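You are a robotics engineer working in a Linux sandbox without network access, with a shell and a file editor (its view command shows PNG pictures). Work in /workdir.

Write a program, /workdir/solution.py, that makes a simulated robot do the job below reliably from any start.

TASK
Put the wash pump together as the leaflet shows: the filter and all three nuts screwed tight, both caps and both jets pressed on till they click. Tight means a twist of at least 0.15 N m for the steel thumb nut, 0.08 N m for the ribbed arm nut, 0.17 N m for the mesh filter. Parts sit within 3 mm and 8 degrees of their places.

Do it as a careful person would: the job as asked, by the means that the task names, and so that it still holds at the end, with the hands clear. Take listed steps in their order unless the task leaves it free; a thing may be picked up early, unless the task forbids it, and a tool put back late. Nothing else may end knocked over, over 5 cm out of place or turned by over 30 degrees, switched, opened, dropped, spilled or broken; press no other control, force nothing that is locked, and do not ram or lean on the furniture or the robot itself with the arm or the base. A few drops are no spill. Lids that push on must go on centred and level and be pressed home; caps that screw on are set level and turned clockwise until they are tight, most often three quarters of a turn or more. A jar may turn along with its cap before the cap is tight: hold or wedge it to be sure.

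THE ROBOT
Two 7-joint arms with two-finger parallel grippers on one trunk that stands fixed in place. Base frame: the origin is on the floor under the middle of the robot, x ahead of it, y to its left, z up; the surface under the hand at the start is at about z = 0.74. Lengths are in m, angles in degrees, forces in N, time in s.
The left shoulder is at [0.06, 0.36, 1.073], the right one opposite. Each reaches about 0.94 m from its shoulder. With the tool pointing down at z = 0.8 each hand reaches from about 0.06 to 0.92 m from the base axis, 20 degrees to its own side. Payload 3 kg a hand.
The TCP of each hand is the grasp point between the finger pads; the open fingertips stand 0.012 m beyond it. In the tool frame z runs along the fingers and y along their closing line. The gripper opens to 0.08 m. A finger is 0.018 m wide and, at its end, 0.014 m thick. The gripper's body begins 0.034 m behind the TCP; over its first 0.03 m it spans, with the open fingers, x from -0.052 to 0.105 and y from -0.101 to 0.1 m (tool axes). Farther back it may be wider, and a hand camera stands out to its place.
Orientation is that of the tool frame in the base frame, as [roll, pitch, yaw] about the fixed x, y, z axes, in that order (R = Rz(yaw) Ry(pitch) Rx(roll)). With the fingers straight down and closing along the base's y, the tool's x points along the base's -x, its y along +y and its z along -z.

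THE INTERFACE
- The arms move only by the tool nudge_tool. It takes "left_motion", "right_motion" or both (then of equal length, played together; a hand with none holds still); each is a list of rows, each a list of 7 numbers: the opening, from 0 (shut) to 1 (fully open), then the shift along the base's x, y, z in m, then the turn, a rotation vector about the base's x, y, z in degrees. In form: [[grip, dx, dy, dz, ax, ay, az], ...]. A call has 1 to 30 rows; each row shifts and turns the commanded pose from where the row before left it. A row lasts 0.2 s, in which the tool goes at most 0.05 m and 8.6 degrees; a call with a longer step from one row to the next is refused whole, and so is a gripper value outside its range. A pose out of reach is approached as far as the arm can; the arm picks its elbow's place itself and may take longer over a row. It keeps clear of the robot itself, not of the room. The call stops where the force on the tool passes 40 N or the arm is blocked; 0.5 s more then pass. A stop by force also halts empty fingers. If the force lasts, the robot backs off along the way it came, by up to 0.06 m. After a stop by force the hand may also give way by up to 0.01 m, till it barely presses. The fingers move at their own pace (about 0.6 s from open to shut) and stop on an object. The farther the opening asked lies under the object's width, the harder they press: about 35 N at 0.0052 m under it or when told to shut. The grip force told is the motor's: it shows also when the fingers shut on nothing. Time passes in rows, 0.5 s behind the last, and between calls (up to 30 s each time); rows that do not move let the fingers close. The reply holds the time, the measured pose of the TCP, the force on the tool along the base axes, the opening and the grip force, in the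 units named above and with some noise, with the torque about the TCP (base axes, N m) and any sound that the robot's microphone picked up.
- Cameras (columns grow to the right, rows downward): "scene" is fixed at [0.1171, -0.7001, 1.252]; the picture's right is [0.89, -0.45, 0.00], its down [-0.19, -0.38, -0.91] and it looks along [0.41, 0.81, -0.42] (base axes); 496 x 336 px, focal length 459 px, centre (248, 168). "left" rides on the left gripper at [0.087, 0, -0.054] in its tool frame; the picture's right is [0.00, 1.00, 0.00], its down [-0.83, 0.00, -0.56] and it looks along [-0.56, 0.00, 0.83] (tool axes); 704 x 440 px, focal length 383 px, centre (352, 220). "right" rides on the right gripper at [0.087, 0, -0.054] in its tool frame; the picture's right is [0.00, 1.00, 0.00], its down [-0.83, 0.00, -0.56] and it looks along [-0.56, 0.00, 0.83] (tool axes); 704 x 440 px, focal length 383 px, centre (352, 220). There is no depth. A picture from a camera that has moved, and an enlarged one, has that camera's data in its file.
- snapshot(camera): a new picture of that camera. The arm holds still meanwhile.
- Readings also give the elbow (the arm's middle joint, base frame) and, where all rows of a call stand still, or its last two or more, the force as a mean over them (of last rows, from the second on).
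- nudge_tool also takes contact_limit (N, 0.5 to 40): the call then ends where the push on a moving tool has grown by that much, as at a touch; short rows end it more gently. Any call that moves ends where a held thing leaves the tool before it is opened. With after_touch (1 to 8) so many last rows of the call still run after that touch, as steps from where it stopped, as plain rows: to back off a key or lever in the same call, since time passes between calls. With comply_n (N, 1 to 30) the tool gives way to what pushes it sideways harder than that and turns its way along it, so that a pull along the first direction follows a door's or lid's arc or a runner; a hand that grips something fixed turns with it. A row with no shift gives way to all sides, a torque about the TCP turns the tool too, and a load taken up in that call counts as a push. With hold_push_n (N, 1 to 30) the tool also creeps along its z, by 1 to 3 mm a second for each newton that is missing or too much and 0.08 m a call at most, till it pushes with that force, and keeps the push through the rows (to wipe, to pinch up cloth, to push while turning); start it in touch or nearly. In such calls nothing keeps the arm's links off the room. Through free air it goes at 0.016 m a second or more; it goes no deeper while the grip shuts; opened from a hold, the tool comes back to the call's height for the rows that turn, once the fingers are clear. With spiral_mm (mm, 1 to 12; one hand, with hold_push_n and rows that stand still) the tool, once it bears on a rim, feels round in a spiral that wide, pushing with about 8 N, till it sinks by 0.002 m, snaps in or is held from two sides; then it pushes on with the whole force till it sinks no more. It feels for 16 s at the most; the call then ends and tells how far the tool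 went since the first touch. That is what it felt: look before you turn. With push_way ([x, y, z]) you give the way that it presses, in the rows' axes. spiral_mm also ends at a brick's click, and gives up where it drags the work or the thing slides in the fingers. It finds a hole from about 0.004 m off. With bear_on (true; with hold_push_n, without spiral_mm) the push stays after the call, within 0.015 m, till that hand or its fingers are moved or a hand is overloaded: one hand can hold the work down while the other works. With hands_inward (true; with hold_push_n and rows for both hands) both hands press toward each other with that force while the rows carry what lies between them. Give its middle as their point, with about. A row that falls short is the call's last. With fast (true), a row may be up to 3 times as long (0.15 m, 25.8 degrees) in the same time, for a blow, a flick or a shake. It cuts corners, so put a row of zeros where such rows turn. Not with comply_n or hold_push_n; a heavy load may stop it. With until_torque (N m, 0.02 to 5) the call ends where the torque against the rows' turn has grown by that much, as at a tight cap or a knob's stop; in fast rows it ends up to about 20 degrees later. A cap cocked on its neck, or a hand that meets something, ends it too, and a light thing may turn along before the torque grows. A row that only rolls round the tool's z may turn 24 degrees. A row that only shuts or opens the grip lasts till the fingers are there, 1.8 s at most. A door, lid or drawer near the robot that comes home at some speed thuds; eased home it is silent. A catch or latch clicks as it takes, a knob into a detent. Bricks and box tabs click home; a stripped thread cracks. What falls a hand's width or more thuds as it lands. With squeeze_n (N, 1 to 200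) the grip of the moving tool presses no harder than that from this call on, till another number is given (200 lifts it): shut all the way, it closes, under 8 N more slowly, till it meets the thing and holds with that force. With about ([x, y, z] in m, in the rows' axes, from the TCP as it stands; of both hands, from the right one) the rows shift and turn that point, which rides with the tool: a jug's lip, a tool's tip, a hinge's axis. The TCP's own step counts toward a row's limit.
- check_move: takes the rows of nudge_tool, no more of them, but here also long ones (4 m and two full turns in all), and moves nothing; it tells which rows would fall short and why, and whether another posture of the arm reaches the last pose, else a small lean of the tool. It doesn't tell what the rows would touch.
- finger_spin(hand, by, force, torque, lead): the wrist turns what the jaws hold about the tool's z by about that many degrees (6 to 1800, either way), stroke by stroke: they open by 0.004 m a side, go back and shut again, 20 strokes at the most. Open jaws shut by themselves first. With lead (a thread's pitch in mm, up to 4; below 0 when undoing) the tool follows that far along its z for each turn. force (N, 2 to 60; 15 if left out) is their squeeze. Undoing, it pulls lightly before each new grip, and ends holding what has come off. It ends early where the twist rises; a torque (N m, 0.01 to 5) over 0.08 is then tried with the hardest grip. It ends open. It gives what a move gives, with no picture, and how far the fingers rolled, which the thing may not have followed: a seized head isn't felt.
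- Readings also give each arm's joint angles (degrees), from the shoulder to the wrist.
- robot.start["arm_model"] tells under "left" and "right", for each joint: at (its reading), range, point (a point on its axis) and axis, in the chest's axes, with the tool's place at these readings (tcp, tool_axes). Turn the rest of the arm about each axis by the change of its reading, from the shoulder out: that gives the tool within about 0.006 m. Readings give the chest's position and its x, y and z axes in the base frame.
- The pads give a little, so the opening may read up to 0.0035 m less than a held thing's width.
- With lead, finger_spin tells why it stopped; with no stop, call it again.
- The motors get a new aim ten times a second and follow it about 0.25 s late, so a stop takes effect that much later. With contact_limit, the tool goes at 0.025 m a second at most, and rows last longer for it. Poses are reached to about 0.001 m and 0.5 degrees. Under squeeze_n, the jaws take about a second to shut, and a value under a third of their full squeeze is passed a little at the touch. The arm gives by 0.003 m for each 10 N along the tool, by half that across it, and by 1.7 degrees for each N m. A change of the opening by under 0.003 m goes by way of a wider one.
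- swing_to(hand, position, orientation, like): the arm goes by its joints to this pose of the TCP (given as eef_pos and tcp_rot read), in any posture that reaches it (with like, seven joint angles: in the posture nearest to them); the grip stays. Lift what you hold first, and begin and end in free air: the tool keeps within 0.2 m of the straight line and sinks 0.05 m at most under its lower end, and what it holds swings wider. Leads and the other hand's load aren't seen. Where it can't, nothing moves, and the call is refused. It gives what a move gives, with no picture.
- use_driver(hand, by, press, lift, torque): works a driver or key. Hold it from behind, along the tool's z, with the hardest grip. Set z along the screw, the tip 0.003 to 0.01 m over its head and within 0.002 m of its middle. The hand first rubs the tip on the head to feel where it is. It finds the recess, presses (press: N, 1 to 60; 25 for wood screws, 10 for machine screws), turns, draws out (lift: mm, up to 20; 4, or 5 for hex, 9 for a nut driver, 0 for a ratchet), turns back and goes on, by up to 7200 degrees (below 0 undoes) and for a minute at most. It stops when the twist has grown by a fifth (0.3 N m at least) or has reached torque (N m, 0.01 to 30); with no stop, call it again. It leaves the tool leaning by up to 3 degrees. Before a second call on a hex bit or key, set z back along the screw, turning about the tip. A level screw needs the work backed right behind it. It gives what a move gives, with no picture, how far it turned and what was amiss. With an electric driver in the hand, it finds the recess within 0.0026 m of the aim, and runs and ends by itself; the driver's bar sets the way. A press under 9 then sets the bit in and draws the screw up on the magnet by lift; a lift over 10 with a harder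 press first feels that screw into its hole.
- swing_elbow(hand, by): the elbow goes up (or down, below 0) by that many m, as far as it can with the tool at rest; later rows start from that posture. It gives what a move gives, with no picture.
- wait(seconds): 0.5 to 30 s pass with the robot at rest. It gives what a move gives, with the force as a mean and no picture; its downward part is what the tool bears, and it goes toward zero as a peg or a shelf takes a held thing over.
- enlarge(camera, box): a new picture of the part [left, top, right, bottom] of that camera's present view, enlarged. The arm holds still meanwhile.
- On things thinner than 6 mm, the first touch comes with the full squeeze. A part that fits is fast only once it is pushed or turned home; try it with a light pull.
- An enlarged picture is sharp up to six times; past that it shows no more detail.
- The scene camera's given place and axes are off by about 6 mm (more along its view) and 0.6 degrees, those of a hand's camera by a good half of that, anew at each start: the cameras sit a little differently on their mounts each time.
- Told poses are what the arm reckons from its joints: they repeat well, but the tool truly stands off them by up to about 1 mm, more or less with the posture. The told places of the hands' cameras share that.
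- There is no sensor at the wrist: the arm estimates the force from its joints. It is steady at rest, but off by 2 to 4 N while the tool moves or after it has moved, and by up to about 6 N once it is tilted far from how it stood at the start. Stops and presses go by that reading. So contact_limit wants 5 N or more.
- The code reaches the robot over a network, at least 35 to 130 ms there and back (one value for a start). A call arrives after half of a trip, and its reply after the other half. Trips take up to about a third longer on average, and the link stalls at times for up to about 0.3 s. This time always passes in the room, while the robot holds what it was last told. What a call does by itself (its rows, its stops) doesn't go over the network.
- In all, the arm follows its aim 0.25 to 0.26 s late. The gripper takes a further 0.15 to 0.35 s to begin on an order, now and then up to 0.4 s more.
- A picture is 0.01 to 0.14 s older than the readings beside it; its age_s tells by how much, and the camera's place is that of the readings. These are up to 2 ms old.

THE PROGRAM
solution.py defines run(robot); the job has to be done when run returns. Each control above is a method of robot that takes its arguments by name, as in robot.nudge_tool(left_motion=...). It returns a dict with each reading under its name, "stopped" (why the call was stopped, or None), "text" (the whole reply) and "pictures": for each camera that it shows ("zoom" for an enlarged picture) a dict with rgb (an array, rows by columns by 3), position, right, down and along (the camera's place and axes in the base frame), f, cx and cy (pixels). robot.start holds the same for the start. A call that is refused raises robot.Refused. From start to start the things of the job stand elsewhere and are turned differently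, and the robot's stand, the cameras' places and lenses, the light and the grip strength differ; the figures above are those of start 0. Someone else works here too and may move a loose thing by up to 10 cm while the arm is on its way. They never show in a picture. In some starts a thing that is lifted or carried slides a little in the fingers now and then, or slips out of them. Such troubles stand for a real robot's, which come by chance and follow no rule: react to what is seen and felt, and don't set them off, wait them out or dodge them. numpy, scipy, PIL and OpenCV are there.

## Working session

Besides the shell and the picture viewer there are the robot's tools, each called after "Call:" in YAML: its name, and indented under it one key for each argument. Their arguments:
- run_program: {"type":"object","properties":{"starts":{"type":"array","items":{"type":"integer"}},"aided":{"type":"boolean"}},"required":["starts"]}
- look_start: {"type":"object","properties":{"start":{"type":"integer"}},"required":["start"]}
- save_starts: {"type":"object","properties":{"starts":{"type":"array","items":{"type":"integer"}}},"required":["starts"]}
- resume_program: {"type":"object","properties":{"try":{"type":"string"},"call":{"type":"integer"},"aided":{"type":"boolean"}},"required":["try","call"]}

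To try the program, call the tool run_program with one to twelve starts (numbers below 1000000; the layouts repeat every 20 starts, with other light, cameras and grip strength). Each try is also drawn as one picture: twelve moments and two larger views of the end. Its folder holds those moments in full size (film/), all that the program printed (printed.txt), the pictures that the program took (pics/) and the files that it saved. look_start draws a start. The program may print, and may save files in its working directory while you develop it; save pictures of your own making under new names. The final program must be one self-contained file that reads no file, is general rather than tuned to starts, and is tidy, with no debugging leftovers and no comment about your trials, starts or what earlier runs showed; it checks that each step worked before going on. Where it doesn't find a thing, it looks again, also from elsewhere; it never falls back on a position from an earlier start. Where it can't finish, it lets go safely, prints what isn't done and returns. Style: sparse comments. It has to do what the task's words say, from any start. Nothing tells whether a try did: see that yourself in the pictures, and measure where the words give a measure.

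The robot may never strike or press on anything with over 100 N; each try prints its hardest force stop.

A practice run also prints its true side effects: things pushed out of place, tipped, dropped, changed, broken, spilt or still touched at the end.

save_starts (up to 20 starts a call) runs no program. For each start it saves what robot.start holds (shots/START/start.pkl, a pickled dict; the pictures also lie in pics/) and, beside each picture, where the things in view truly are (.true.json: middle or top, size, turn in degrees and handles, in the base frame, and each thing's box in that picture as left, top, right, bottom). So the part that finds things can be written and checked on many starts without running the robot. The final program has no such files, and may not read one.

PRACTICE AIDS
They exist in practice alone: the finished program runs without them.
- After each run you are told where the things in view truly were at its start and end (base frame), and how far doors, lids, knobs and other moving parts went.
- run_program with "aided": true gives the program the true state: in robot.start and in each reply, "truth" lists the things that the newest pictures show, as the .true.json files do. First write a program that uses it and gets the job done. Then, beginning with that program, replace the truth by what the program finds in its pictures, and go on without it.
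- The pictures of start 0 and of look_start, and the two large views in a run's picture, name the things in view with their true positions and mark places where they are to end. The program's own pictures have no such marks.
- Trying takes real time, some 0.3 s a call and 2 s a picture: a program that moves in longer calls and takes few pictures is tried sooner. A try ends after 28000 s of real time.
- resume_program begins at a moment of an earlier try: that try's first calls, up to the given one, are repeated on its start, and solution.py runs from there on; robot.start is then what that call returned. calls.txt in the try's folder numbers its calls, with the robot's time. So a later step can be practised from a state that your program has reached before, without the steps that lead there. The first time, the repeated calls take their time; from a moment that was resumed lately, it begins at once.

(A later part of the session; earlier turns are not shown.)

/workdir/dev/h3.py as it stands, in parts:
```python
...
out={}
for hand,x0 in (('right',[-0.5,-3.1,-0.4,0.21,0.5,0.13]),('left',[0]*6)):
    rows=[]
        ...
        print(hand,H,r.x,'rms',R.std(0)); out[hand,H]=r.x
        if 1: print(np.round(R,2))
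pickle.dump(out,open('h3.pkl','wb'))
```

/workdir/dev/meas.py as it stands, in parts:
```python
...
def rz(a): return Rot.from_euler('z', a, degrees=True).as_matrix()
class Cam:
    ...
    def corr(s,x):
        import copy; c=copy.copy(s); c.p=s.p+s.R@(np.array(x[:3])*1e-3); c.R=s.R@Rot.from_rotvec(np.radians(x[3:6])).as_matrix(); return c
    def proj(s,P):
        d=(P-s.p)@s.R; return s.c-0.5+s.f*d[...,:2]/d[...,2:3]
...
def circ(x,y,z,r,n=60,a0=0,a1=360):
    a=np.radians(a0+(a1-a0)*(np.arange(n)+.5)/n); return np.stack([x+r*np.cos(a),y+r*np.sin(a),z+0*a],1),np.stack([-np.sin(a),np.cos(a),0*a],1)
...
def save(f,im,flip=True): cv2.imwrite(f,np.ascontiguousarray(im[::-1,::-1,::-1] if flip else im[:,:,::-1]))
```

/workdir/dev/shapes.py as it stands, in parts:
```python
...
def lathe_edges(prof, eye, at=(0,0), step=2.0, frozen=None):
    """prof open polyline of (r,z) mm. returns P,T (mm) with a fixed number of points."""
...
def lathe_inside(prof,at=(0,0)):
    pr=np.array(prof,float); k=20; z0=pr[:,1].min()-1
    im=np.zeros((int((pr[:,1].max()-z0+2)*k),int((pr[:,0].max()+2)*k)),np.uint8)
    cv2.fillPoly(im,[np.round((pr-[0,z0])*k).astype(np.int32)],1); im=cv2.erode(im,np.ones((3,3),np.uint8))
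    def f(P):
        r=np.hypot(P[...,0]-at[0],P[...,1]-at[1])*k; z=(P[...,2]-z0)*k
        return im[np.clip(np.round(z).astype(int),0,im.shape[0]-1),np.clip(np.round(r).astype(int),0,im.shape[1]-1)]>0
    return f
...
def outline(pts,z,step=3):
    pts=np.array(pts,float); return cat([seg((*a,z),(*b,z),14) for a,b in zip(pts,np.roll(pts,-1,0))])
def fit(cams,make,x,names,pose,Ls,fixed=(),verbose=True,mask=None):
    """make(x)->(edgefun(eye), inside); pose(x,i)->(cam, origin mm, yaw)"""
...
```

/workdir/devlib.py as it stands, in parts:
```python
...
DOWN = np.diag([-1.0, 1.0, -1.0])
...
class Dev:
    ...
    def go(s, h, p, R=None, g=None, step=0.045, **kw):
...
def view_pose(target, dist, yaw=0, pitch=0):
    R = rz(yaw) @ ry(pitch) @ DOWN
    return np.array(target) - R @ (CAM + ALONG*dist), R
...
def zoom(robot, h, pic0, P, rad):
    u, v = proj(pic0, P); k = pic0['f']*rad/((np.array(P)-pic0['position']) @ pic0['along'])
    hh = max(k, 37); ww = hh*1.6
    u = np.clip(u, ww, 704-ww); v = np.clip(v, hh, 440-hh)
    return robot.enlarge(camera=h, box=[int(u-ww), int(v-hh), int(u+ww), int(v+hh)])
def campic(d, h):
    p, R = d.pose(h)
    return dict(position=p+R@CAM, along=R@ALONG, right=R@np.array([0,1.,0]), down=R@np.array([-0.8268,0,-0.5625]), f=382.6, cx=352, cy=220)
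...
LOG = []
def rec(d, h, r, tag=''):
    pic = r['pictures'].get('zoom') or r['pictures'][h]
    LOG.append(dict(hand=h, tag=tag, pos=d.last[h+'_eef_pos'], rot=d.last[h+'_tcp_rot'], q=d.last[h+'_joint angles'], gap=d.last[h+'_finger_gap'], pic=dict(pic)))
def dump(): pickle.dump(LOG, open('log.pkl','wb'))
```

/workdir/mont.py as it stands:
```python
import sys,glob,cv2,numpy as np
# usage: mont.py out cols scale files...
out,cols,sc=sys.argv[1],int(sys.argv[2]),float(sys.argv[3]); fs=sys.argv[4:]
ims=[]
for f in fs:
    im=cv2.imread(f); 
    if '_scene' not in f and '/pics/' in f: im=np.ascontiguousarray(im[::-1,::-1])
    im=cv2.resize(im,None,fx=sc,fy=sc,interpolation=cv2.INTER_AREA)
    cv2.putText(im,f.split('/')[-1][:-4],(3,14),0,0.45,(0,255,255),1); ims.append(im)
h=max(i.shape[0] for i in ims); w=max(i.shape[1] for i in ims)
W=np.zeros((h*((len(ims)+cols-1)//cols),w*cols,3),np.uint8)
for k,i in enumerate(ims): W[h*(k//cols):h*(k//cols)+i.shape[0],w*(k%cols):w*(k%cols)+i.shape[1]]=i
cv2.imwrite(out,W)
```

```bash
cd /workdir/dev; sed -i "s/('left',\[0\]\*6)/('left',[0.5,0.8,-4.6,-0.1,0.85,0.1])/; s/if 1: print(np.round(R,2))/pass/" h3.py; export OPENBLAS_NUM_THREADS=1; python3 h3.py
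cat > p1.py <<'E'
from shapes import *
import glob,json,sys
cal=pickle.load(open('h3.pkl','rb'))
def load(n):
    j=json.load(open(f'../runs/004_start0/pics/{n:03d}_zoom.json')); j['rgb']=cv2.imread(f'../runs/004_start0/pics/{n:03d}_zoom.png')[:,:,::-1].copy()
    return Cam(j).corr(cal['right' if n<41 else 'left','cam'][:6])
def ring(R,r,h,c,ci): return [(r,0+ci),(r+ci,0),(R-c,0),(R,c),(R,h-c),(R-c,h),(r+ci,h),(r,h-ci),(r,0+ci)]
PARTS={
'strainer':((8,11),(400,-98),'R rb hb h ri ks kr k0 kh c',[25.5,22,17,20,19,4,7,26,38,.7],lambda R,rb,hb,h,ri,ks,kr,k0,kh,c:[(0,0),(rb-c,0),(rb,c),(rb,hb),(R,hb),(R,h-c),(R-c,h),(ri,h),(ri,3),(ks,3),(ks,k0),(kr,k0),(kr,kh-1),(kr-1,kh),(0,kh)]),
'nut':((13,16),(671,-217),'R rb hb h ri c',[11.8,7,7,18,3.3,.5],lambda R,rb,hb,h,ri,c:[(ri,0),(rb,0),(rb,hb),(R,hb),(R,h-c),(R-c,h),(ri,h),(ri,0)]),
'armnut':((23,26),(402,-179),'R h0 h',[14.7,15,16],lambda R,h0,h:[(0,0),(R,0),(R,h0),(0,h)]),
'jet':((28,30),(341,-160),'R h0 r1 h',[8,11,7,12.5],lambda R,h0,r1,h:[(0,0),(R-.5,0),(R,.5),(R,h0),(r1,h),(0,h)]),
'filter':((37,39),(491,-110),'R h ri c z1 z2',[26,46,23,.6,6,33],lambda R,h,ri,c,z1,z2:[(0,0),(R-c,0),(R,c),(R,z1),(R,z2),(R,h-c),(R-c,h),(ri+c,h),(ri,h-c),(ri,3),(0,3)]),
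'seal':((43,46),(574,256),'R r h c ci',[11,5.3,8,.5,.8],ring),
'impeller':((48,51),(638,229),'R t r h c',[25,2,8,20,.5],lambda R,t,r,h,c:[(0,0),(R,0),(R,t),(r,t),(r,h-c),(r-c,h),(0,h)]),
'cover':((53,56),(446,290),'r0 z0 R z1 r2 z2 r3 z3 r4 z4 r5 z5 r6 z6',[28.5,4,33,8,30,10,11,26,12,40,9,64,6,76],lambda r0,z0,R,z1,r2,z2,r3,z3,r4,z4,r5,z5,r6,z6:[(0,0),(r0,0),(r0,z0),(R,z0),(R,z1),(r2,z1),(r2,z2),(r3,z3),(r4,z3),(r4,z4),(r5,z4),(r5,z5),(r6,z5),(r6,z6),(0,z6)]),
'thrust':((58,60),(640,317),'R r h c ci',[15,9.3,10,.5,.8],ring),
'hub':((63,65),(340,72),'R r h c ci',[17,9.3,14,.5,.8],ring),
'valve':((68,70),(549,182),'R h0 r h c',[8,14,5,34,.8],lambda R,h0,r,h,c:[(0,0),(R-c,0),(R,c),(R,h0-c),(R-c,h0),(r,h0),(r,h-c),(r-c,h),(0,h)]),
'icap':((73,75),(528,229),'R h c',[7.5,10,.6],lambda R,h,c:[(0,0),(R-.4,0),(R,.4),(R,h-c),(R-c,h),(0,h)]),
'vcap':((78,80),(631,95),'R h c',[15.5,24,.6],lambda R,h,c:[(0,0),(R-.4,0),(R,.4),(R,h-c),(R-c,h),(0,h)]),
}
if __name__=='__main__':
  ims=[]
  for name in (sys.argv[1:] or PARTS):
    ns,xy,names,g,f=PARTS[name]; names=names.split(); n=len(g); cams=[load(k) for k in ns]
    def make(x,full):
        p=f(*x[:n]); return (lambda eye:lathe_edges(p,eye)),(lathe_inside(p) if full else None)
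    pose=lambda x,i:(cams[i],np.r_[x[n+2*i:n+2*i+2],740],0)
    x=np.r_[g,xy,xy]+0.0
    x,show=fit(cams,make,x,names,pose,[3,2,1.5],fixed=names,verbose=False)
    x,show=fit(cams,make,x,names,pose,[2,1.5,1,1,.7,.5,.5],fixed=['c','ci'],verbose=False)
    print(name,end=' '); x,show=fit(cams,make,x,names+['x','y','x','y'],pose,[.4,.3,.25])
    ims+=[cv2.resize(show(i)[:,132:572],(330,330),interpolation=cv2.INTER_AREA)[::-1,::-1] for i in (0,1)]
  while len(ims)%6: ims.append(ims[0]*0)
  save('/tmp/a.png',np.vstack([np.hstack(ims[k:k+6]) for k in range(0,len(ims),6)]),False)
E
python3 p1.py
```

```text
right tool [-0.4056 -2.7217  0.4623  0.2572  0.4529  0.0012  1.0223 -1.0075  0.0824 -0.0505 -0.0092  0.2009] rms [0.142  0.0629 0.1741 0.0887 0.0855 0.0375]
right cam [-0.4276 -2.9267 -0.0396  0.2562  0.4837 -0.0337  0.0086  0.0006  0.2773 -0.0988 -0.0071  0.1845] rms [0.1528 0.1399 0.1936 0.0864 0.0828 0.0284]
left tool [ 2.7507 -0.0793 -3.0337 -0.0712  0.2528 -0.1345  0.4762 -1.5498 -0.527  -0.093  -0.0184  0.2376] rms [0.1139 0.1159 0.1744 0.0668 0.114  0.034 ]
left cam [ 3.0195  0.1021 -3.8118 -0.0521  0.2175 -0.0743  1.0189 -1.5323  0.4186 -0.1365 -0.0075  0.1072] rms [0.1805 0.1174 0.1178 0.0725 0.1202 0.0257]
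strainer med mm 0.040 n 638 R=25.97 rb=22.48 hb=18.76 h=19.63 ri=19.56 ks=4.01 kr=8.12 k0=24.41 kh=37.02 c=0.47 x=399.55 y=-96.13 x=401.48 y=-96.57
nut med mm 0.034 n 671 R=11.85 rb=6.99 hb=8.09 h=17.55 ri=3.32 c=0.44 x=669.20 y=-215.34 x=669.37 y=-216.10
armnut med mm 0.075 n 179 R=14.46 h0=15.36 h=16.00 x=400.97 y=-178.25 x=401.99 y=-178.77
jet med mm 0.023 n 383 R=7.03 h0=13.05 r1=7.02 h=13.05 x=339.31 y=-159.00 x=337.99 y=-158.95
filter med mm 0.052 n 737 R=26.01 h=45.42 ri=23.48 c=0.44 z1=7.15 z2=31.33 x=489.98 y=-109.26 x=490.73 y=-109.89
seal med mm 0.015 n 738 R=11.03 r=5.38 h=8.05 c=0.42 ci=0.81 x=574.06 y=255.96 x=575.27 y=255.87
impeller med mm 0.021 n 477 R=25.10 t=2.11 r=8.06 h=19.69 c=0.53 x=638.42 y=229.33 x=640.03 y=228.99
cover med mm 0.056 n 842 r0=31.42 z0=1.76 R=32.80 z1=5.69 r2=28.80 z2=12.58 r3=11.00 z3=26.04 r4=12.47 z4=41.61 r5=9.07 z5=64.34 r6=5.87 z6=75.22 x=446.06 y=290.46 x=445.37 y=290.53
thrust med mm 0.012 n 785 R=15.04 r=9.35 h=10.05 c=0.43 ci=0.82 x=639.93 y=317.59 x=640.99 y=317.46
hub med mm 0.066 n 582 R=17.04 r=9.50 h=14.27 c=0.00 ci=0.61 x=340.64 y=72.41 x=342.31 y=72.04
valve med mm 0.039 n 620 R=7.99 h0=13.79 r=5.05 h=33.91 c=0.87 x=549.80 y=181.42 x=549.86 y=180.98
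icap med mm 0.021 n 339 R=7.47 h=9.64 c=0.41 x=528.46 y=228.82 x=529.97 y=228.89
vcap med mm 0.016 n 326 R=15.42 h=24.07 c=0.55 x=631.23 y=95.22 x=631.33 y=95.14
```

View /tmp/a.png

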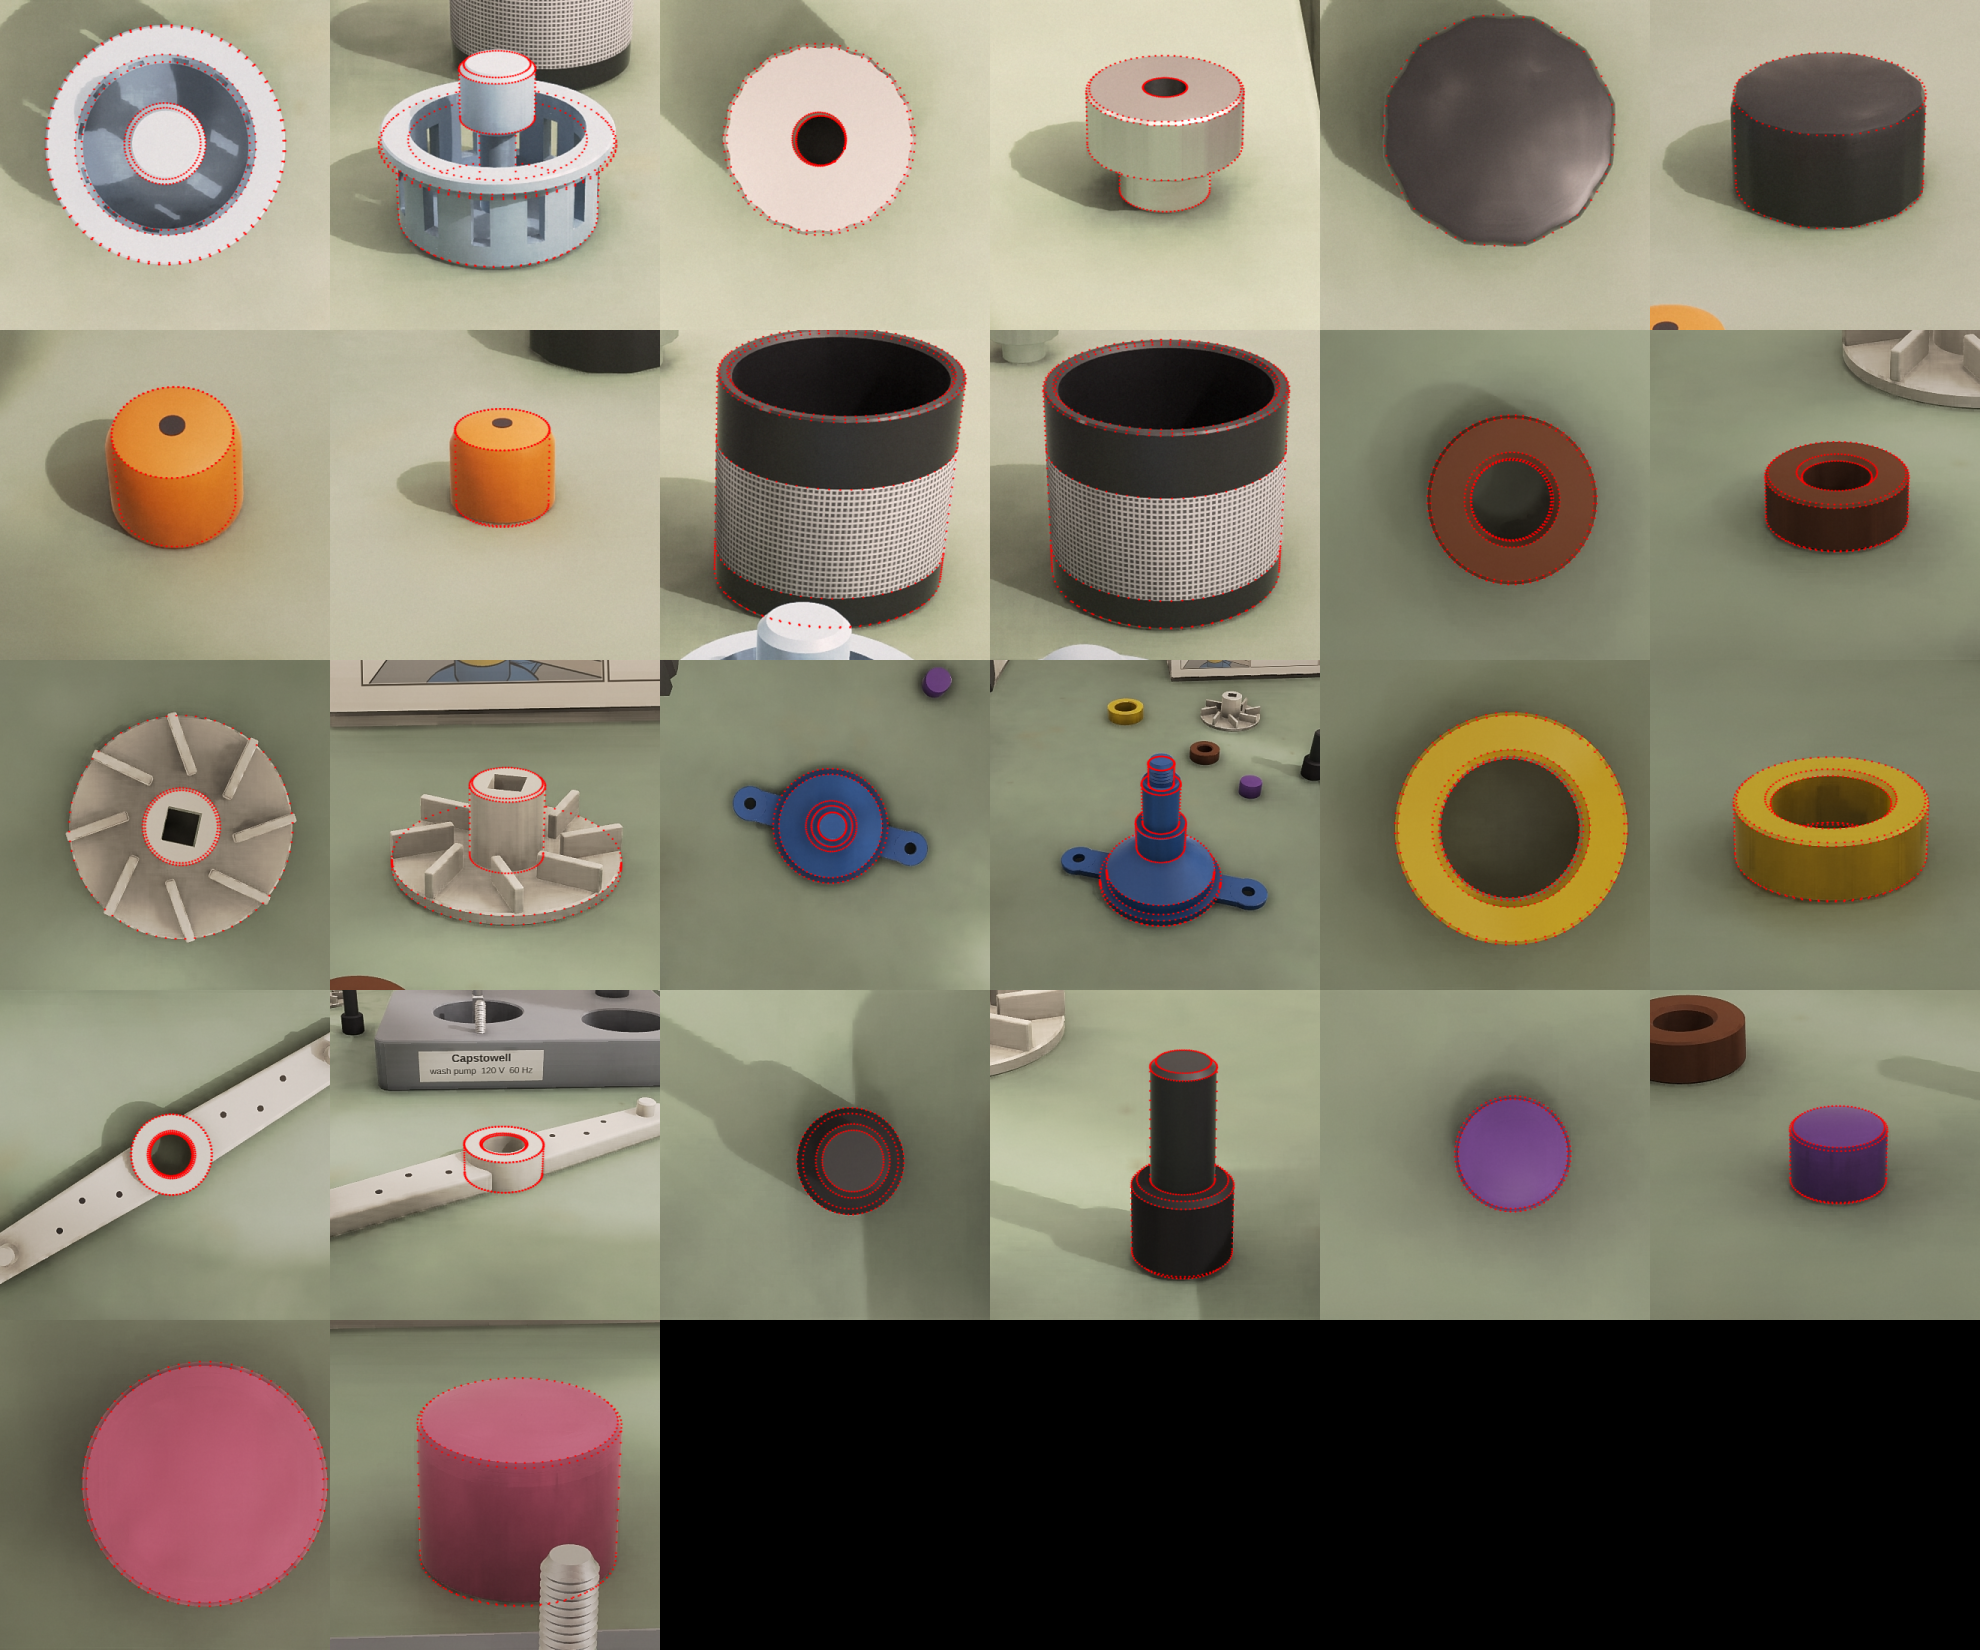

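```bash
cd /workdir
cat devlib.py > solution.py; cat >> solution.py <<'E'
def run(robot):
    d = Dev(robot)
    d.go('right', [0.45, -0.3, 1.0])
    def shot(hand, c, dist, yaw, pitch, rad, tag):
        d.go(hand, *view_pose(c, dist, yaw, pitch)); d.last = robot.wait(seconds=0.5)
        rec(d, hand, zoom(robot, hand, campic(d, hand), c, rad), tag)
    c = [0.446, 0.29, 0.775]
    shot('left', c, 0.24, 0, 30, 0.055, 'cover')
    shot('left', c, 0.25, -16, -30, 0.045, 'cover')
    shot('left', c, 0.25, 60, -30, 0.045, 'cover')
    c = [0.638, 0.229, 0.75]
    shot('left', c, 0.2, 0, 20, 0.03, 'impeller')
    shot('left', c, 0.2, 0, -10, 0.03, 'impeller')
    c = np.array([0.34, 0.072, 0.75]); u = rz(-59) @ [0.06, 0, 0]
    for k in (1, -1):
        shot('left', c+k*u, 0.22, 31, 20, 0.035, 'arm')
        shot('left', c+k*u, 0.24, 0, -15, 0.035, 'arm')
    d.go('left', [0.45, 0.35, 1.0], DOWN)
    c = [0.4, -0.098, 0.759]
    shot('right', c, 0.22, 60, -25, 0.03, 'strainer')
    shot('right', c, 0.22, 60, 10, 0.03, 'strainer')
    d.go('right', [0.5, -0.2, 0.98], DOWN)
    d.go('left', *view_pose([0.5, -0.2, 1.03], 0.35, -90, -55.8))
    for yaw, g in ((0, 1), (90, 1), (90, 0.25), (45, 0.25)):
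        d.go('right', [0.5, -0.2, 0.98], rz(yaw)@DOWN, g=g); d.last = robot.wait(seconds=1)
        rec(d, 'left', robot.snapshot(camera='left'), 'hand')
        LOG[-1]['other'] = (d.last['right_eef_pos'], d.last['right_tcp_rot'], d.last['right_finger_gap'])
        rec(d, 'left', zoom(robot, 'left', campic(d, 'left'), [0.5,-0.2,0.995], 0.04), 'handzoom')
        LOG[-1]['other'] = (d.last['right_eef_pos'], d.last['right_tcp_rot'], d.last['right_finger_gap'])
    dump()
E
```

```text
(no output)
```

Call:
run_program:
  starts: [0]
  aided: true

```text
start 0: the program ran to its end; ended at 62 s after 53 calls; force stops 0; side effects: none; picture: runs/006_start0/film.png
truly, at the start (base frame, m): pump housing middle [0.512, 0.054, 0.764], turned -87.0 degrees; shaft seal middle [0.574, 0.256, 0.744], turned 44.0 degrees; pump impeller middle [0.638, 0.229, 0.75], turned -102.0 degrees; pump cover middle [0.446, 0.29, 0.778], turned -16.0 degrees; thrust ring middle [0.64, 0.317, 0.745], turned 58.0 degrees; spare spray arm middle [0.34, 0.072, 0.749], turned -59.0 degrees; drain valve middle [0.549, 0.182, 0.757], turned 37.0 degrees; coarse strainer middle [0.4, -0.098, 0.759], turned 111.0 degrees; impeller cap middle [0.528, 0.229, 0.745], turned -134.0 degrees; steel thumb nut middle [0.671, -0.217, 0.749], turned -160.0 degrees; steel thumb nut middle [0.624, -0.064, 0.749], turned -11.0 degrees; ribbed arm nut middle [0.402, -0.179, 0.748], turned 88.0 degrees; spray jet middle [0.341, -0.16, 0.746], turned 159.0 degrees; spray jet middle [0.3, -0.062, 0.746], turned -144.0 degrees; valve cap middle [0.631, 0.095, 0.752], turned -177.0 degrees; mesh filter middle [0.491, -0.11, 0.763], turned -57.0 degrees
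truly, at the end (base frame, m): pump housing middle [0.512, 0.054, 0.764], turned -87.0 degrees; shaft seal middle [0.574, 0.256, 0.744], turned 44.0 degrees; pump impeller middle [0.638, 0.229, 0.75], turned -102.0 degrees; pump cover middle [0.446, 0.29, 0.778], turned -16.0 degrees; thrust ring middle [0.64, 0.317, 0.745], turned 58.0 degrees; spare spray arm middle [0.34, 0.072, 0.749], turned -59.0 degrees; drain valve middle [0.549, 0.182, 0.757], turned 37.0 degrees; coarse strainer middle [0.4, -0.098, 0.759], turned 111.0 degrees; impeller cap middle [0.528, 0.229, 0.745], turned -134.0 degrees; steel thumb nut middle [0.671, -0.217, 0.749], turned -160.0 degrees; steel thumb nut middle [0.624, -0.064, 0.749], turned -11.0 degrees; ribbed arm nut middle [0.402, -0.179, 0.748], turned 88.0 degrees; spray jet middle [0.341, -0.16, 0.746], turned 159.0 degrees; spray jet middle [0.3, -0.062, 0.746], turned -144.0 degrees; valve cap middle [0.631, 0.095, 0.752], turned -177.0 degrees; mesh filter middle [0.491, -0.11, 0.763], turned -57.0 degrees
```

```bash
cd /workdir/dev; cat > g1.py <<'E'
from shapes import *
cal=pickle.load(open('h3.pkl','rb'))
L=pickle.load(open('../runs/006_start0/log.pkl','rb'))
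NOM=np.stack([[0,1,0],[-.8268,0,-.5625],[-.5625,0,.8268]],1)
def mk(e):
    c=Cam(e['pic']); Rt=Rot.from_euler('xyz',e['rot'],degrees=True).as_matrix(); c.R=Rt@NOM; c.p=np.array(e['pos'])+Rt@[.087,0,-.054]
    return c.corr(cal[e['hand'],'tool'][:6])
def rect(cam,o,ax,ay,x0,x1,y0,y1,s,grid=10):
    X,Y=np.meshgrid(np.arange(x0,x1,1/s),np.arange(y1,y0,-1/s)); uv=cam.proj(o+1e-3*(X[...,None]*ax+Y[...,None]*ay)).astype(np.float32)
    im=cv2.remap(cam.rgb,uv[...,0],uv[...,1],cv2.INTER_CUBIC); im=(255*(im/255.)**.7).astype(np.uint8); g=im.copy()
    for x in range(-200,201,grid):
        cv2.line(g,(int((x-x0)*s),0),(int((x-x0)*s),2000),(255,0,0),1); cv2.line(g,(0,int((y1-x)*s)),(2000,int((y1-x)*s)),(255,0,0),1)
    im=cv2.addWeighted(im,.7,g,.3,0)
    for x in range(-200,201,grid*(2 if s*grid<40 else 1)):
        cv2.putText(im,str(x),(int((x-x0)*s)+1,12),0,.38,(0,0,255)); cv2.putText(im,str(x),(1,int((y1-x)*s)-2),0,.38,(0,0,255))
    return im
if __name__=='__main__':
    H=[e for e in L if e['tag'].startswith('hand')]; A=[];B=[]
    for e in H[:6]:
        c=mk(e); o=np.array(e['other'][0]); print(e['other'])
        if e['tag']=='hand': A.append(rect(c,o,np.array([-1.,0,0]),np.array([0,0,1.]),-125,125,-20,160,2.6))
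        else: B.append(rect(c,o,np.array([-1.,0,0]),np.array([0,0,1.]),-62.5,62.5,-20,55,5.2,5))
    save('/tmp/a.png',np.vstack([np.hstack(A),np.hstack(B)]),False)
E
python3 g1.py
```

```text
([0.5, -0.2001, 0.9798], [179.8, -0.2, 179.8], 0.08)
([0.5, -0.2001, 0.9798], [179.8, -0.2, 179.8], 0.08)
([0.5, -0.1994, 0.9798], [-179.5, 0.1, -90.0], 0.08)
([0.5, -0.1994, 0.9798], [-179.5, 0.1, -90.0], 0.08)
([0.4997, -0.2002, 0.9799], [-179.9, 0.3, -90.0], 0.0204)
([0.4997, -0.2002, 0.9799], [-179.9, 0.3, -90.0], 0.0204)
```

View /tmp/a.png

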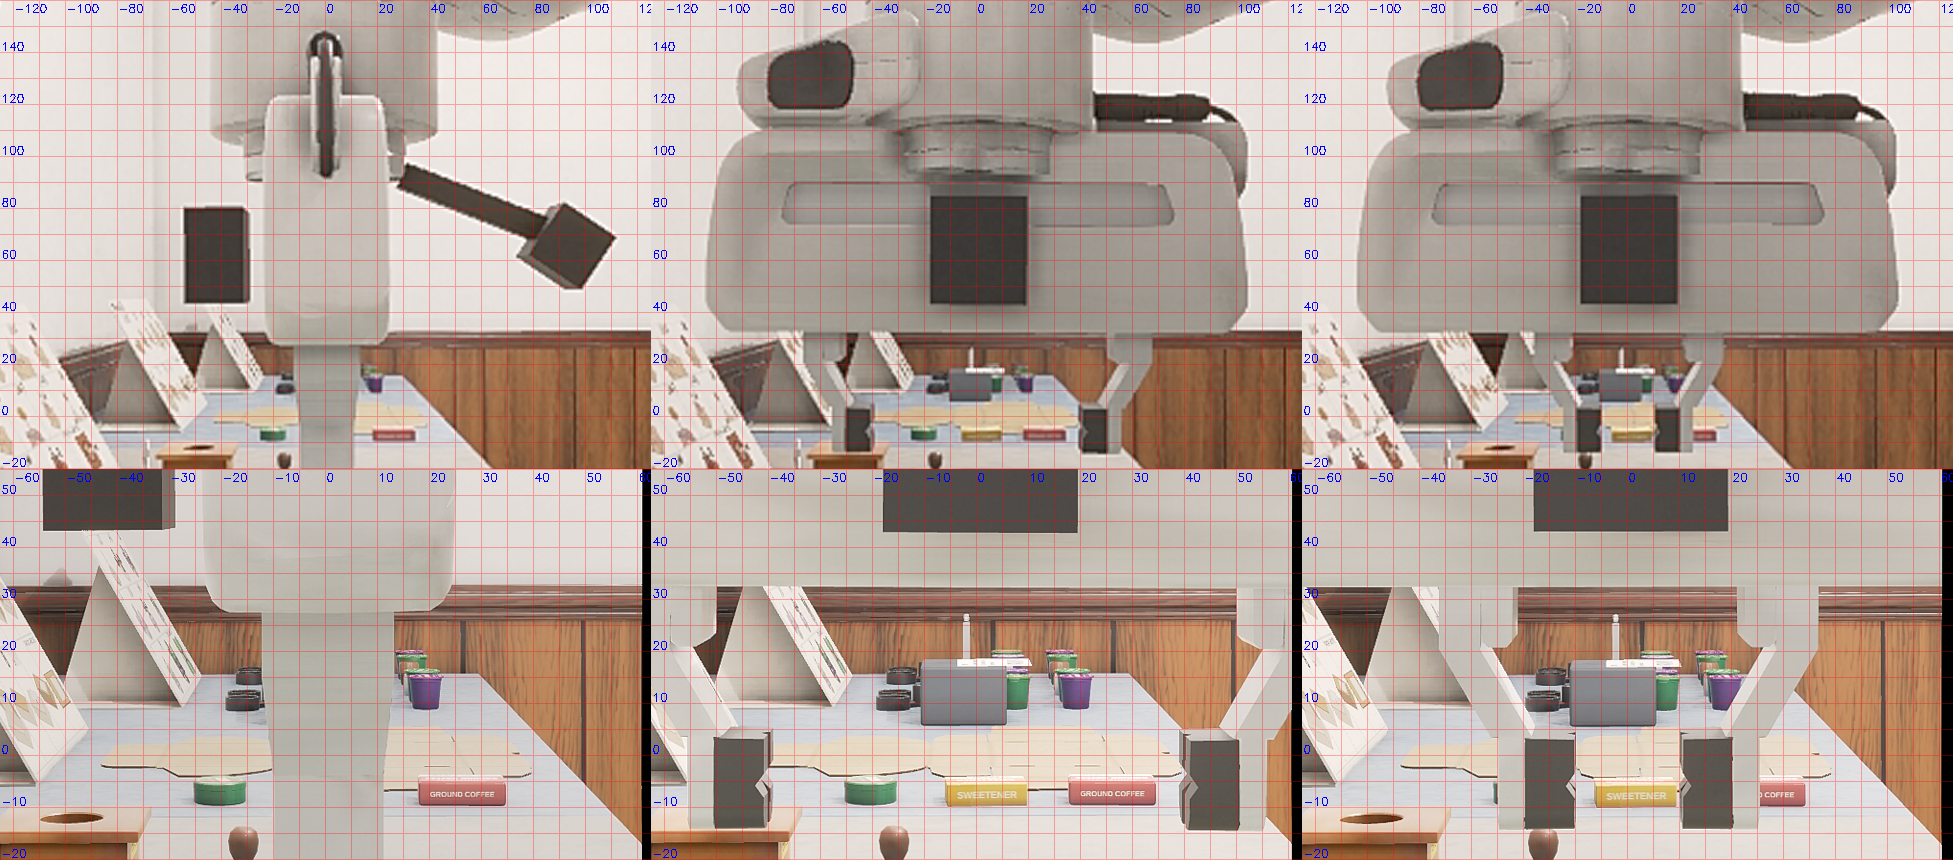

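```bash
cd /workdir
cd dev; cat > g2.py <<'E'
from g1 import *
def side(c,o,x0,x1,y0,y1,s,g=5):
    d=o-c.p; d[2]=0; d/=np.linalg.norm(d); return rect(c,o,np.array([d[1],-d[0],0]),np.array([0,0,1.]),x0,x1,y0,y1,s,g)
def top(c,o,yaw,x0,x1,y0,y1,s,g=5):
    R=rz(yaw); return rect(c,o,R[:,0],R[:,1],x0,x1,y0,y1,s,g)
C=lambda t:[mk(e) for e in L if e['tag']==t]
cv,im,ar,st=C('cover'),C('impeller'),C('arm'),C('strainer')
if __name__=='__main__':
  o=np.array([.4465,.290,.74])
  A=[side(cv[1],o,-62,62,-20,80,6),top(cv[0],o+[0,0,.009],74,-62,62,-50,50,6)]
  o=np.array([.341,.072,.75])
  B=[top(ar[2],o,-59,-110,14,-25,25,6),top(ar[0],o,-59,-14,110,-25,25,6)]
  B2=[top(ar[3],o,-59,-110,14,-25,25,6),top(ar[1],o,-59,-14,110,-25,25,6)]
  D=[side(st[0],np.array([.401,-.0975,.74]),-31,31,-15,47,8),top(im[0],np.array([.6385,.229,.76]),-102,-31,31,-31,31,8),side(im[1],np.array([.6385,.229,.74]),-31,31,-31,31,8)]
  save('/tmp/a.png',np.vstack([np.hstack(A),np.hstack(B),np.hstack(B2),np.hstack(D)]),False)
E
python3 g2.py
```

```text
(no output)
```

View /tmp/a.png

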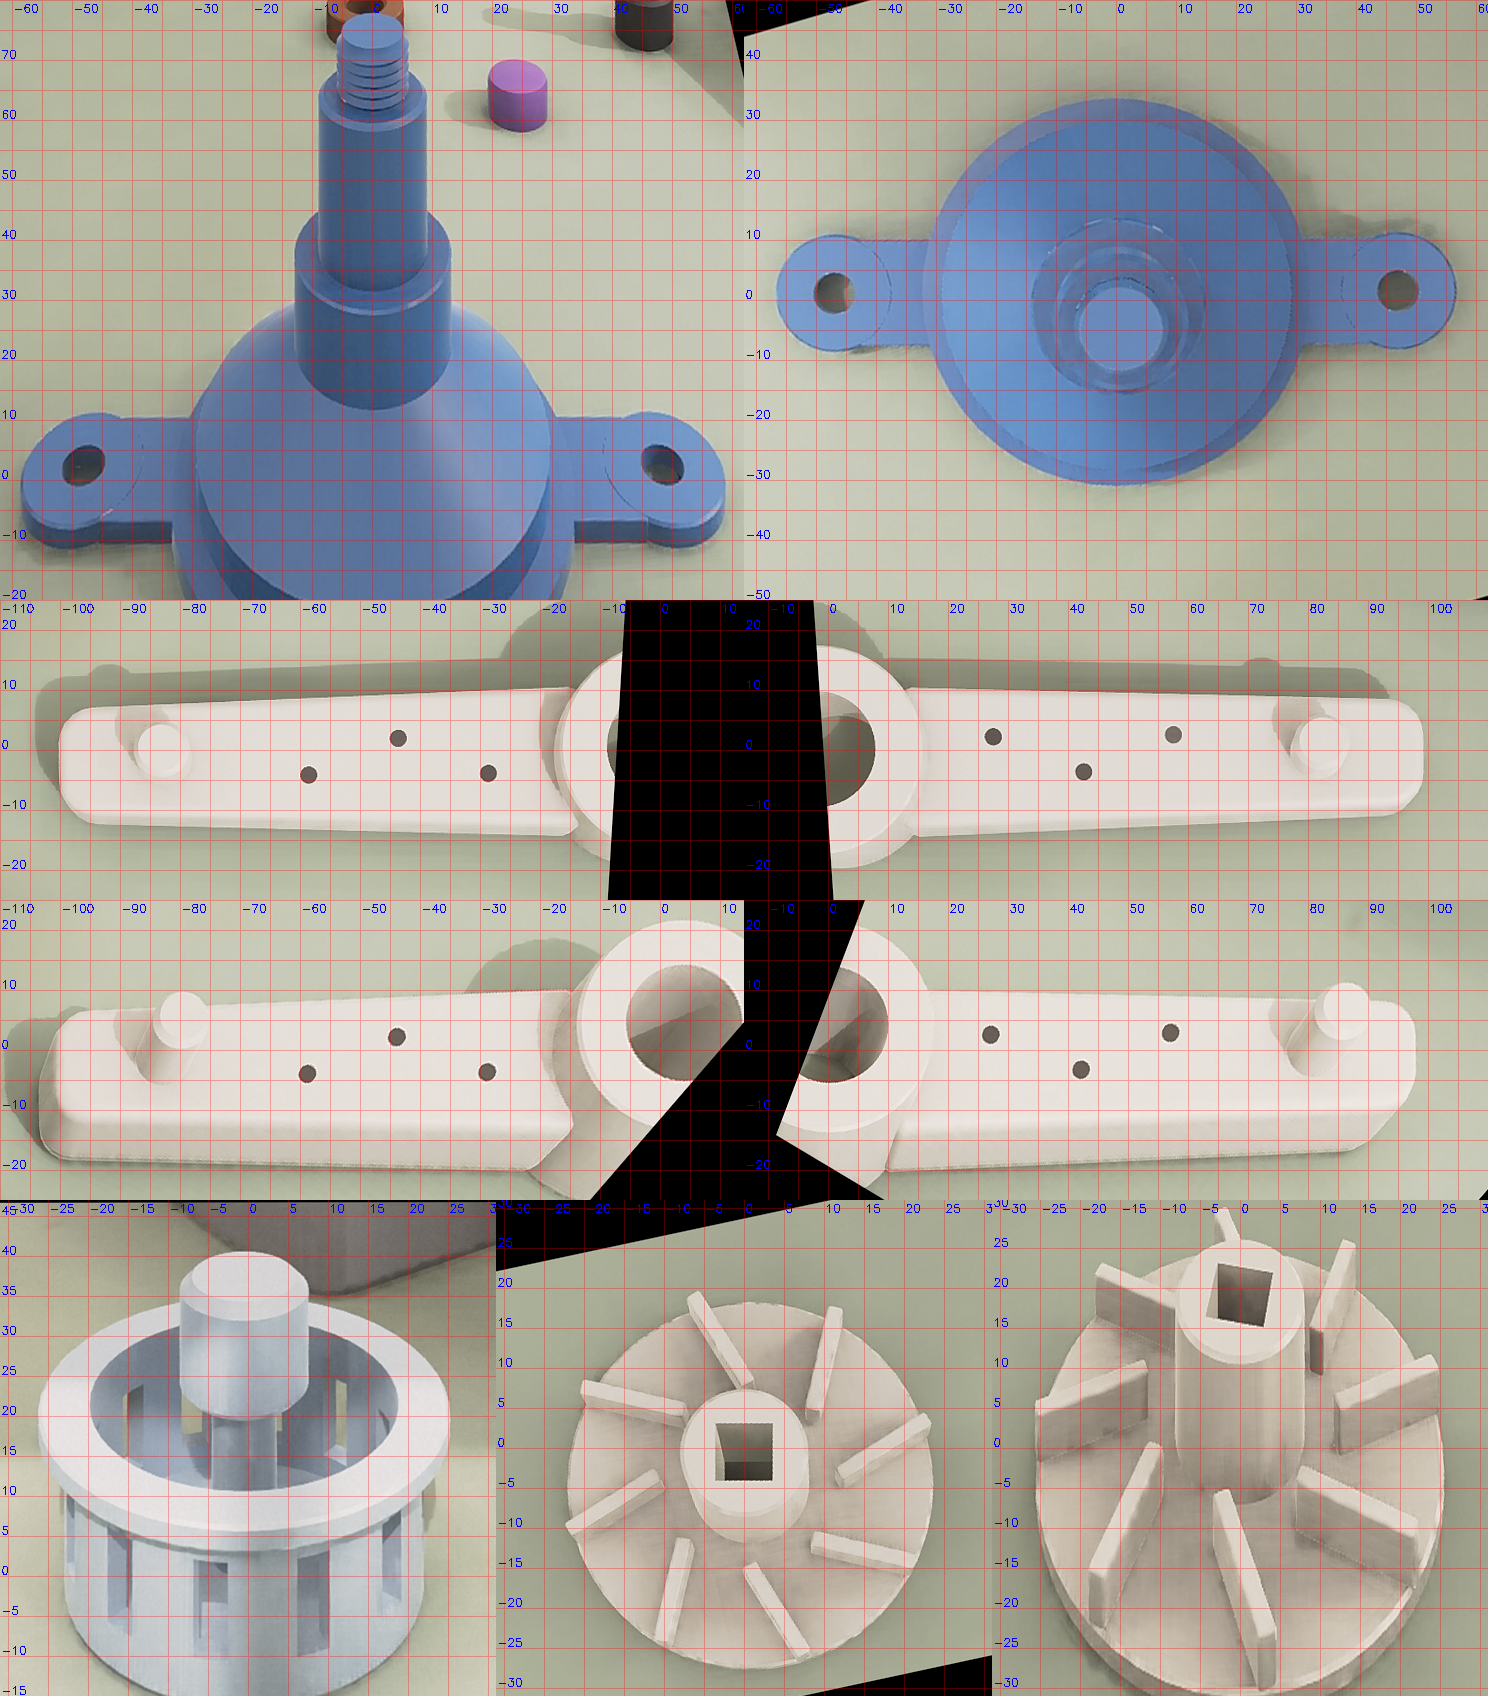

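```bash
cd /workdir/dev; cat > g3.py <<'E'
from g2 import *
import p1
def run(cams,xy,yaw,names,g,build,fixed=(),Ls=[2,1.5,1,1,.7,.5,.5,.4,.3]):
    names=names.split(); n=len(g)
    def make(x,full):
        lat,ex,ins=build(*x[:n])
        m=lambda eye:cat([lathe_edges(p,eye,at) for p,at in lat]+ex)
        if not full: return m,None
        F=[lathe_inside(p,at) for p,at in lat]+ins
        return m,lambda P:np.any([f(P) for f in F],0)
    pose=lambda x,i:(cams[i],np.r_[x[n+1+2*i:n+3+2*i],740],x[n])
    x=np.r_[g,yaw,np.tile(xy,len(cams))]+0.0
    x,show=fit(cams,make,x,names,pose,[3,2,1.5],fixed=names,verbose=False)
    x,show=fit(cams,make,x,names+['yaw']+['x','y']*len(cams),pose,Ls,fixed=fixed)
    return [show(i)[::-1,::-1] for i in range(len(cams))]
def cover(R,t,r1,z1,r2,z2,z3,r4,z4,r5,z5,ey,er,eh,ew):
    lat=[([(0,0),(R,0),(R,t),(r1,t),(r1,z1),(r2,z2),(r2,z3-.7),(r2-.7,z3),(r4,z3),(r4,z4-.8),(r4-.8,z4),(r5,z4),(r5,z5-1),(r5-1,z5),(0,z5)],(0,0))]
    ex=[]
    for s in (1,-1):
        ex+=[circ(0,s*ey,t,eh),circ(0,s*ey,0,eh)]+[circ(0,s*ey,z,er,40,s*90-110,s*90+110) for z in (0,t)]+[seg((k*ew,s*33,z),(k*ew,s*43,z)) for k in (1,-1) for z in (0,t)]
    def ins(P):
        X,Y,Z=P[...,0],abs(P[...,1]),P[...,2]; r=np.hypot(X,Y-ey)
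        return (Z<t-.05)&((r<er-.05)|((abs(X)<ew-.05)&(Y<ey)))&(r>eh+.05)
    return lat,ex,[ins]
def arm(R,r,h,t,w0,w1,e,px,pr,ph,d1,d2,d3,dy,dr):
    lat=[(p1.ring(R,r,h,.4,.01),(0,0))]+[([(0,t),(pr,t),(pr,ph-.5),(pr-.5,ph),(0,ph)],(s*px,0)) for s in (1,-1)]
    ex=[]
    for s in (1,-1):
        ex+=[seg((s*16,k*w0,z),(s*92,k*w1,z),50) for k in (1,-1) for z in (1,t-1)]+[seg((s*e,-4,z),(s*e,4,z)) for z in (1,t-1)]
        ex+=[circ(s*d,s*k*dy,t,dr,20) for d,k in ((d1,1),(d2,-1),(d3,1))]
    def ins(P):
        X,Y,Z=abs(P[...,0]),abs(P[...,1]),P[...,2]
        return (Z<t-1.05)&(X<e-.05)&(X>12)&(Y<w0+(w1-w0)*(X-16)/76-.05)
    return lat,ex,[ins]
def imp(R,t,r,h,q,vx0,vy0,vx1,vy1,vh,vw):
    lat=[([(0,0),(R,0),(R,t),(r,t),(r,h-.5),(r-.5,h),(0,h)],(0,0))]
    ex=[outline([(q,q),(-q,q),(-q,-q),(q,-q)],h)]
    a=np.array([vx0,vy0]);b=np.array([vx1,vy1]);u=(b-a)/np.linalg.norm(b-a);v=np.array([-u[1],u[0]])*vw
    for k in range(8):
        Q=rz(45*k)[:2,:2]; ex.append(outline([Q@p for p in (a+v,b+v,b-v,a-v)],vh))
    return lat,ex,[]
def strainer(R,rb,hb,h,ri,ks,kr,k0,kh):
    return [([(0,0),(rb-.5,0),(rb,.5),(rb,hb),(R,hb),(R,h-.5),(R-.5,h),(ri,h),(ri,3),(ks,3),(ks,k0),(kr,k0),(kr,kh-1),(kr-1,kh),(0,kh)],(0,0))],[],[]
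def jet(R,h0,r1,h,d):
    return [([(0,0),(R-.5,0),(R,.5),(R,h0),(r1,h),(d,h),(0,h)],(0,0))],[],[]
I=[]
I+=run(cv,(446,290),-16,'R t r1 z1 r2 z2 z3 r4 z4 r5 z5 ey er eh ew',[33,4,30,11,13,24,39,9,64,6,76,48,10,3.5,9],cover)[1:]
I+=run(ar,(340,72),-59,'R r h t w0 w1 e px pr ph d1 d2 d3 dy dr',[17,9.4,14,10,12,9.3,100,84,4,17,30,45,60,3,1.5],arm,fixed=['d1'])[:2]
I+=run(im,(638,229),-102,'R t r h q vx0 vy0 vx1 vy1 vh vw',[25,2,8,20,3.65,12,0,23,7,9,.9],imp)
I+=run(st+[p1.load(8),p1.load(11)],(400,-98),0,'R rb hb h ri ks kr k0 kh',[25.5,22.5,18,21,19.3,4,8,25,38],strainer)[:2]
I+=run([p1.load(28),p1.load(30)],(339.5,-159),0,'R h0 r1 h d',[8,11,7,13,1.5],jet,Ls=[.7,.5,.4,.3,.3])[:1]
save('/tmp/a.png',cv2.resize(np.vstack([np.hstack(I[k:k+3]) for k in (0,3,6)]),None,fx=.85,fy=.85,interpolation=cv2.INTER_AREA),False)
E
export OPENBLAS_NUM_THREADS=1; python3 g3.py
```

```text
med mm 0.080 n 2574 R=32.93 t=3.53 r1=28.93 z1=10.66 r2=13.05 z2=24.71 z3=39.67 r4=9.01 z4=64.29 r5=6.02 z5=75.60 ey=47.94 er=9.94 eh=3.48 ew=9.01 yaw=-15.76 x=445.52 y=290.28 x=445.40 y=290.24 x=445.23 y=289.98
med mm 0.039 n 2100 R=16.99 r=9.39 h=14.95 t=10.02 w0=11.69 w1=9.09 e=99.65 px=81.87 pr=4.52 ph=16.71 d1=30.00 d2=42.93 d3=57.91 dy=2.99 dr=1.42 yaw=-58.42 x=339.89 y=71.80 x=339.88 y=72.40 x=340.10 y=72.34 x=340.09 y=72.64
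med mm 0.027 n 1597 R=25.04 t=2.11 r=8.03 h=19.55 q=3.59 vx0=12.08 vy0=0.07 vx1=23.87 vy1=7.49 vh=8.34 vw=0.97 yaw=-102.12 x=638.21 y=229.14 x=638.20 y=229.07
med mm 0.044 n 1715 R=25.60 rb=22.29 hb=19.93 h=22.54 ri=19.25 ks=4.12 kr=8.07 k0=24.47 kh=37.06 yaw=-1.18 x=400.62 y=-97.06 x=400.64 y=-97.22 x=399.51 y=-96.15 x=401.25 y=-96.56
med mm 0.026 n 476 R=7.98 h0=9.86 r1=7.07 h=12.17 d=0.77 yaw=0.05 x=340.10 y=-158.91 x=339.76 y=-158.96
```

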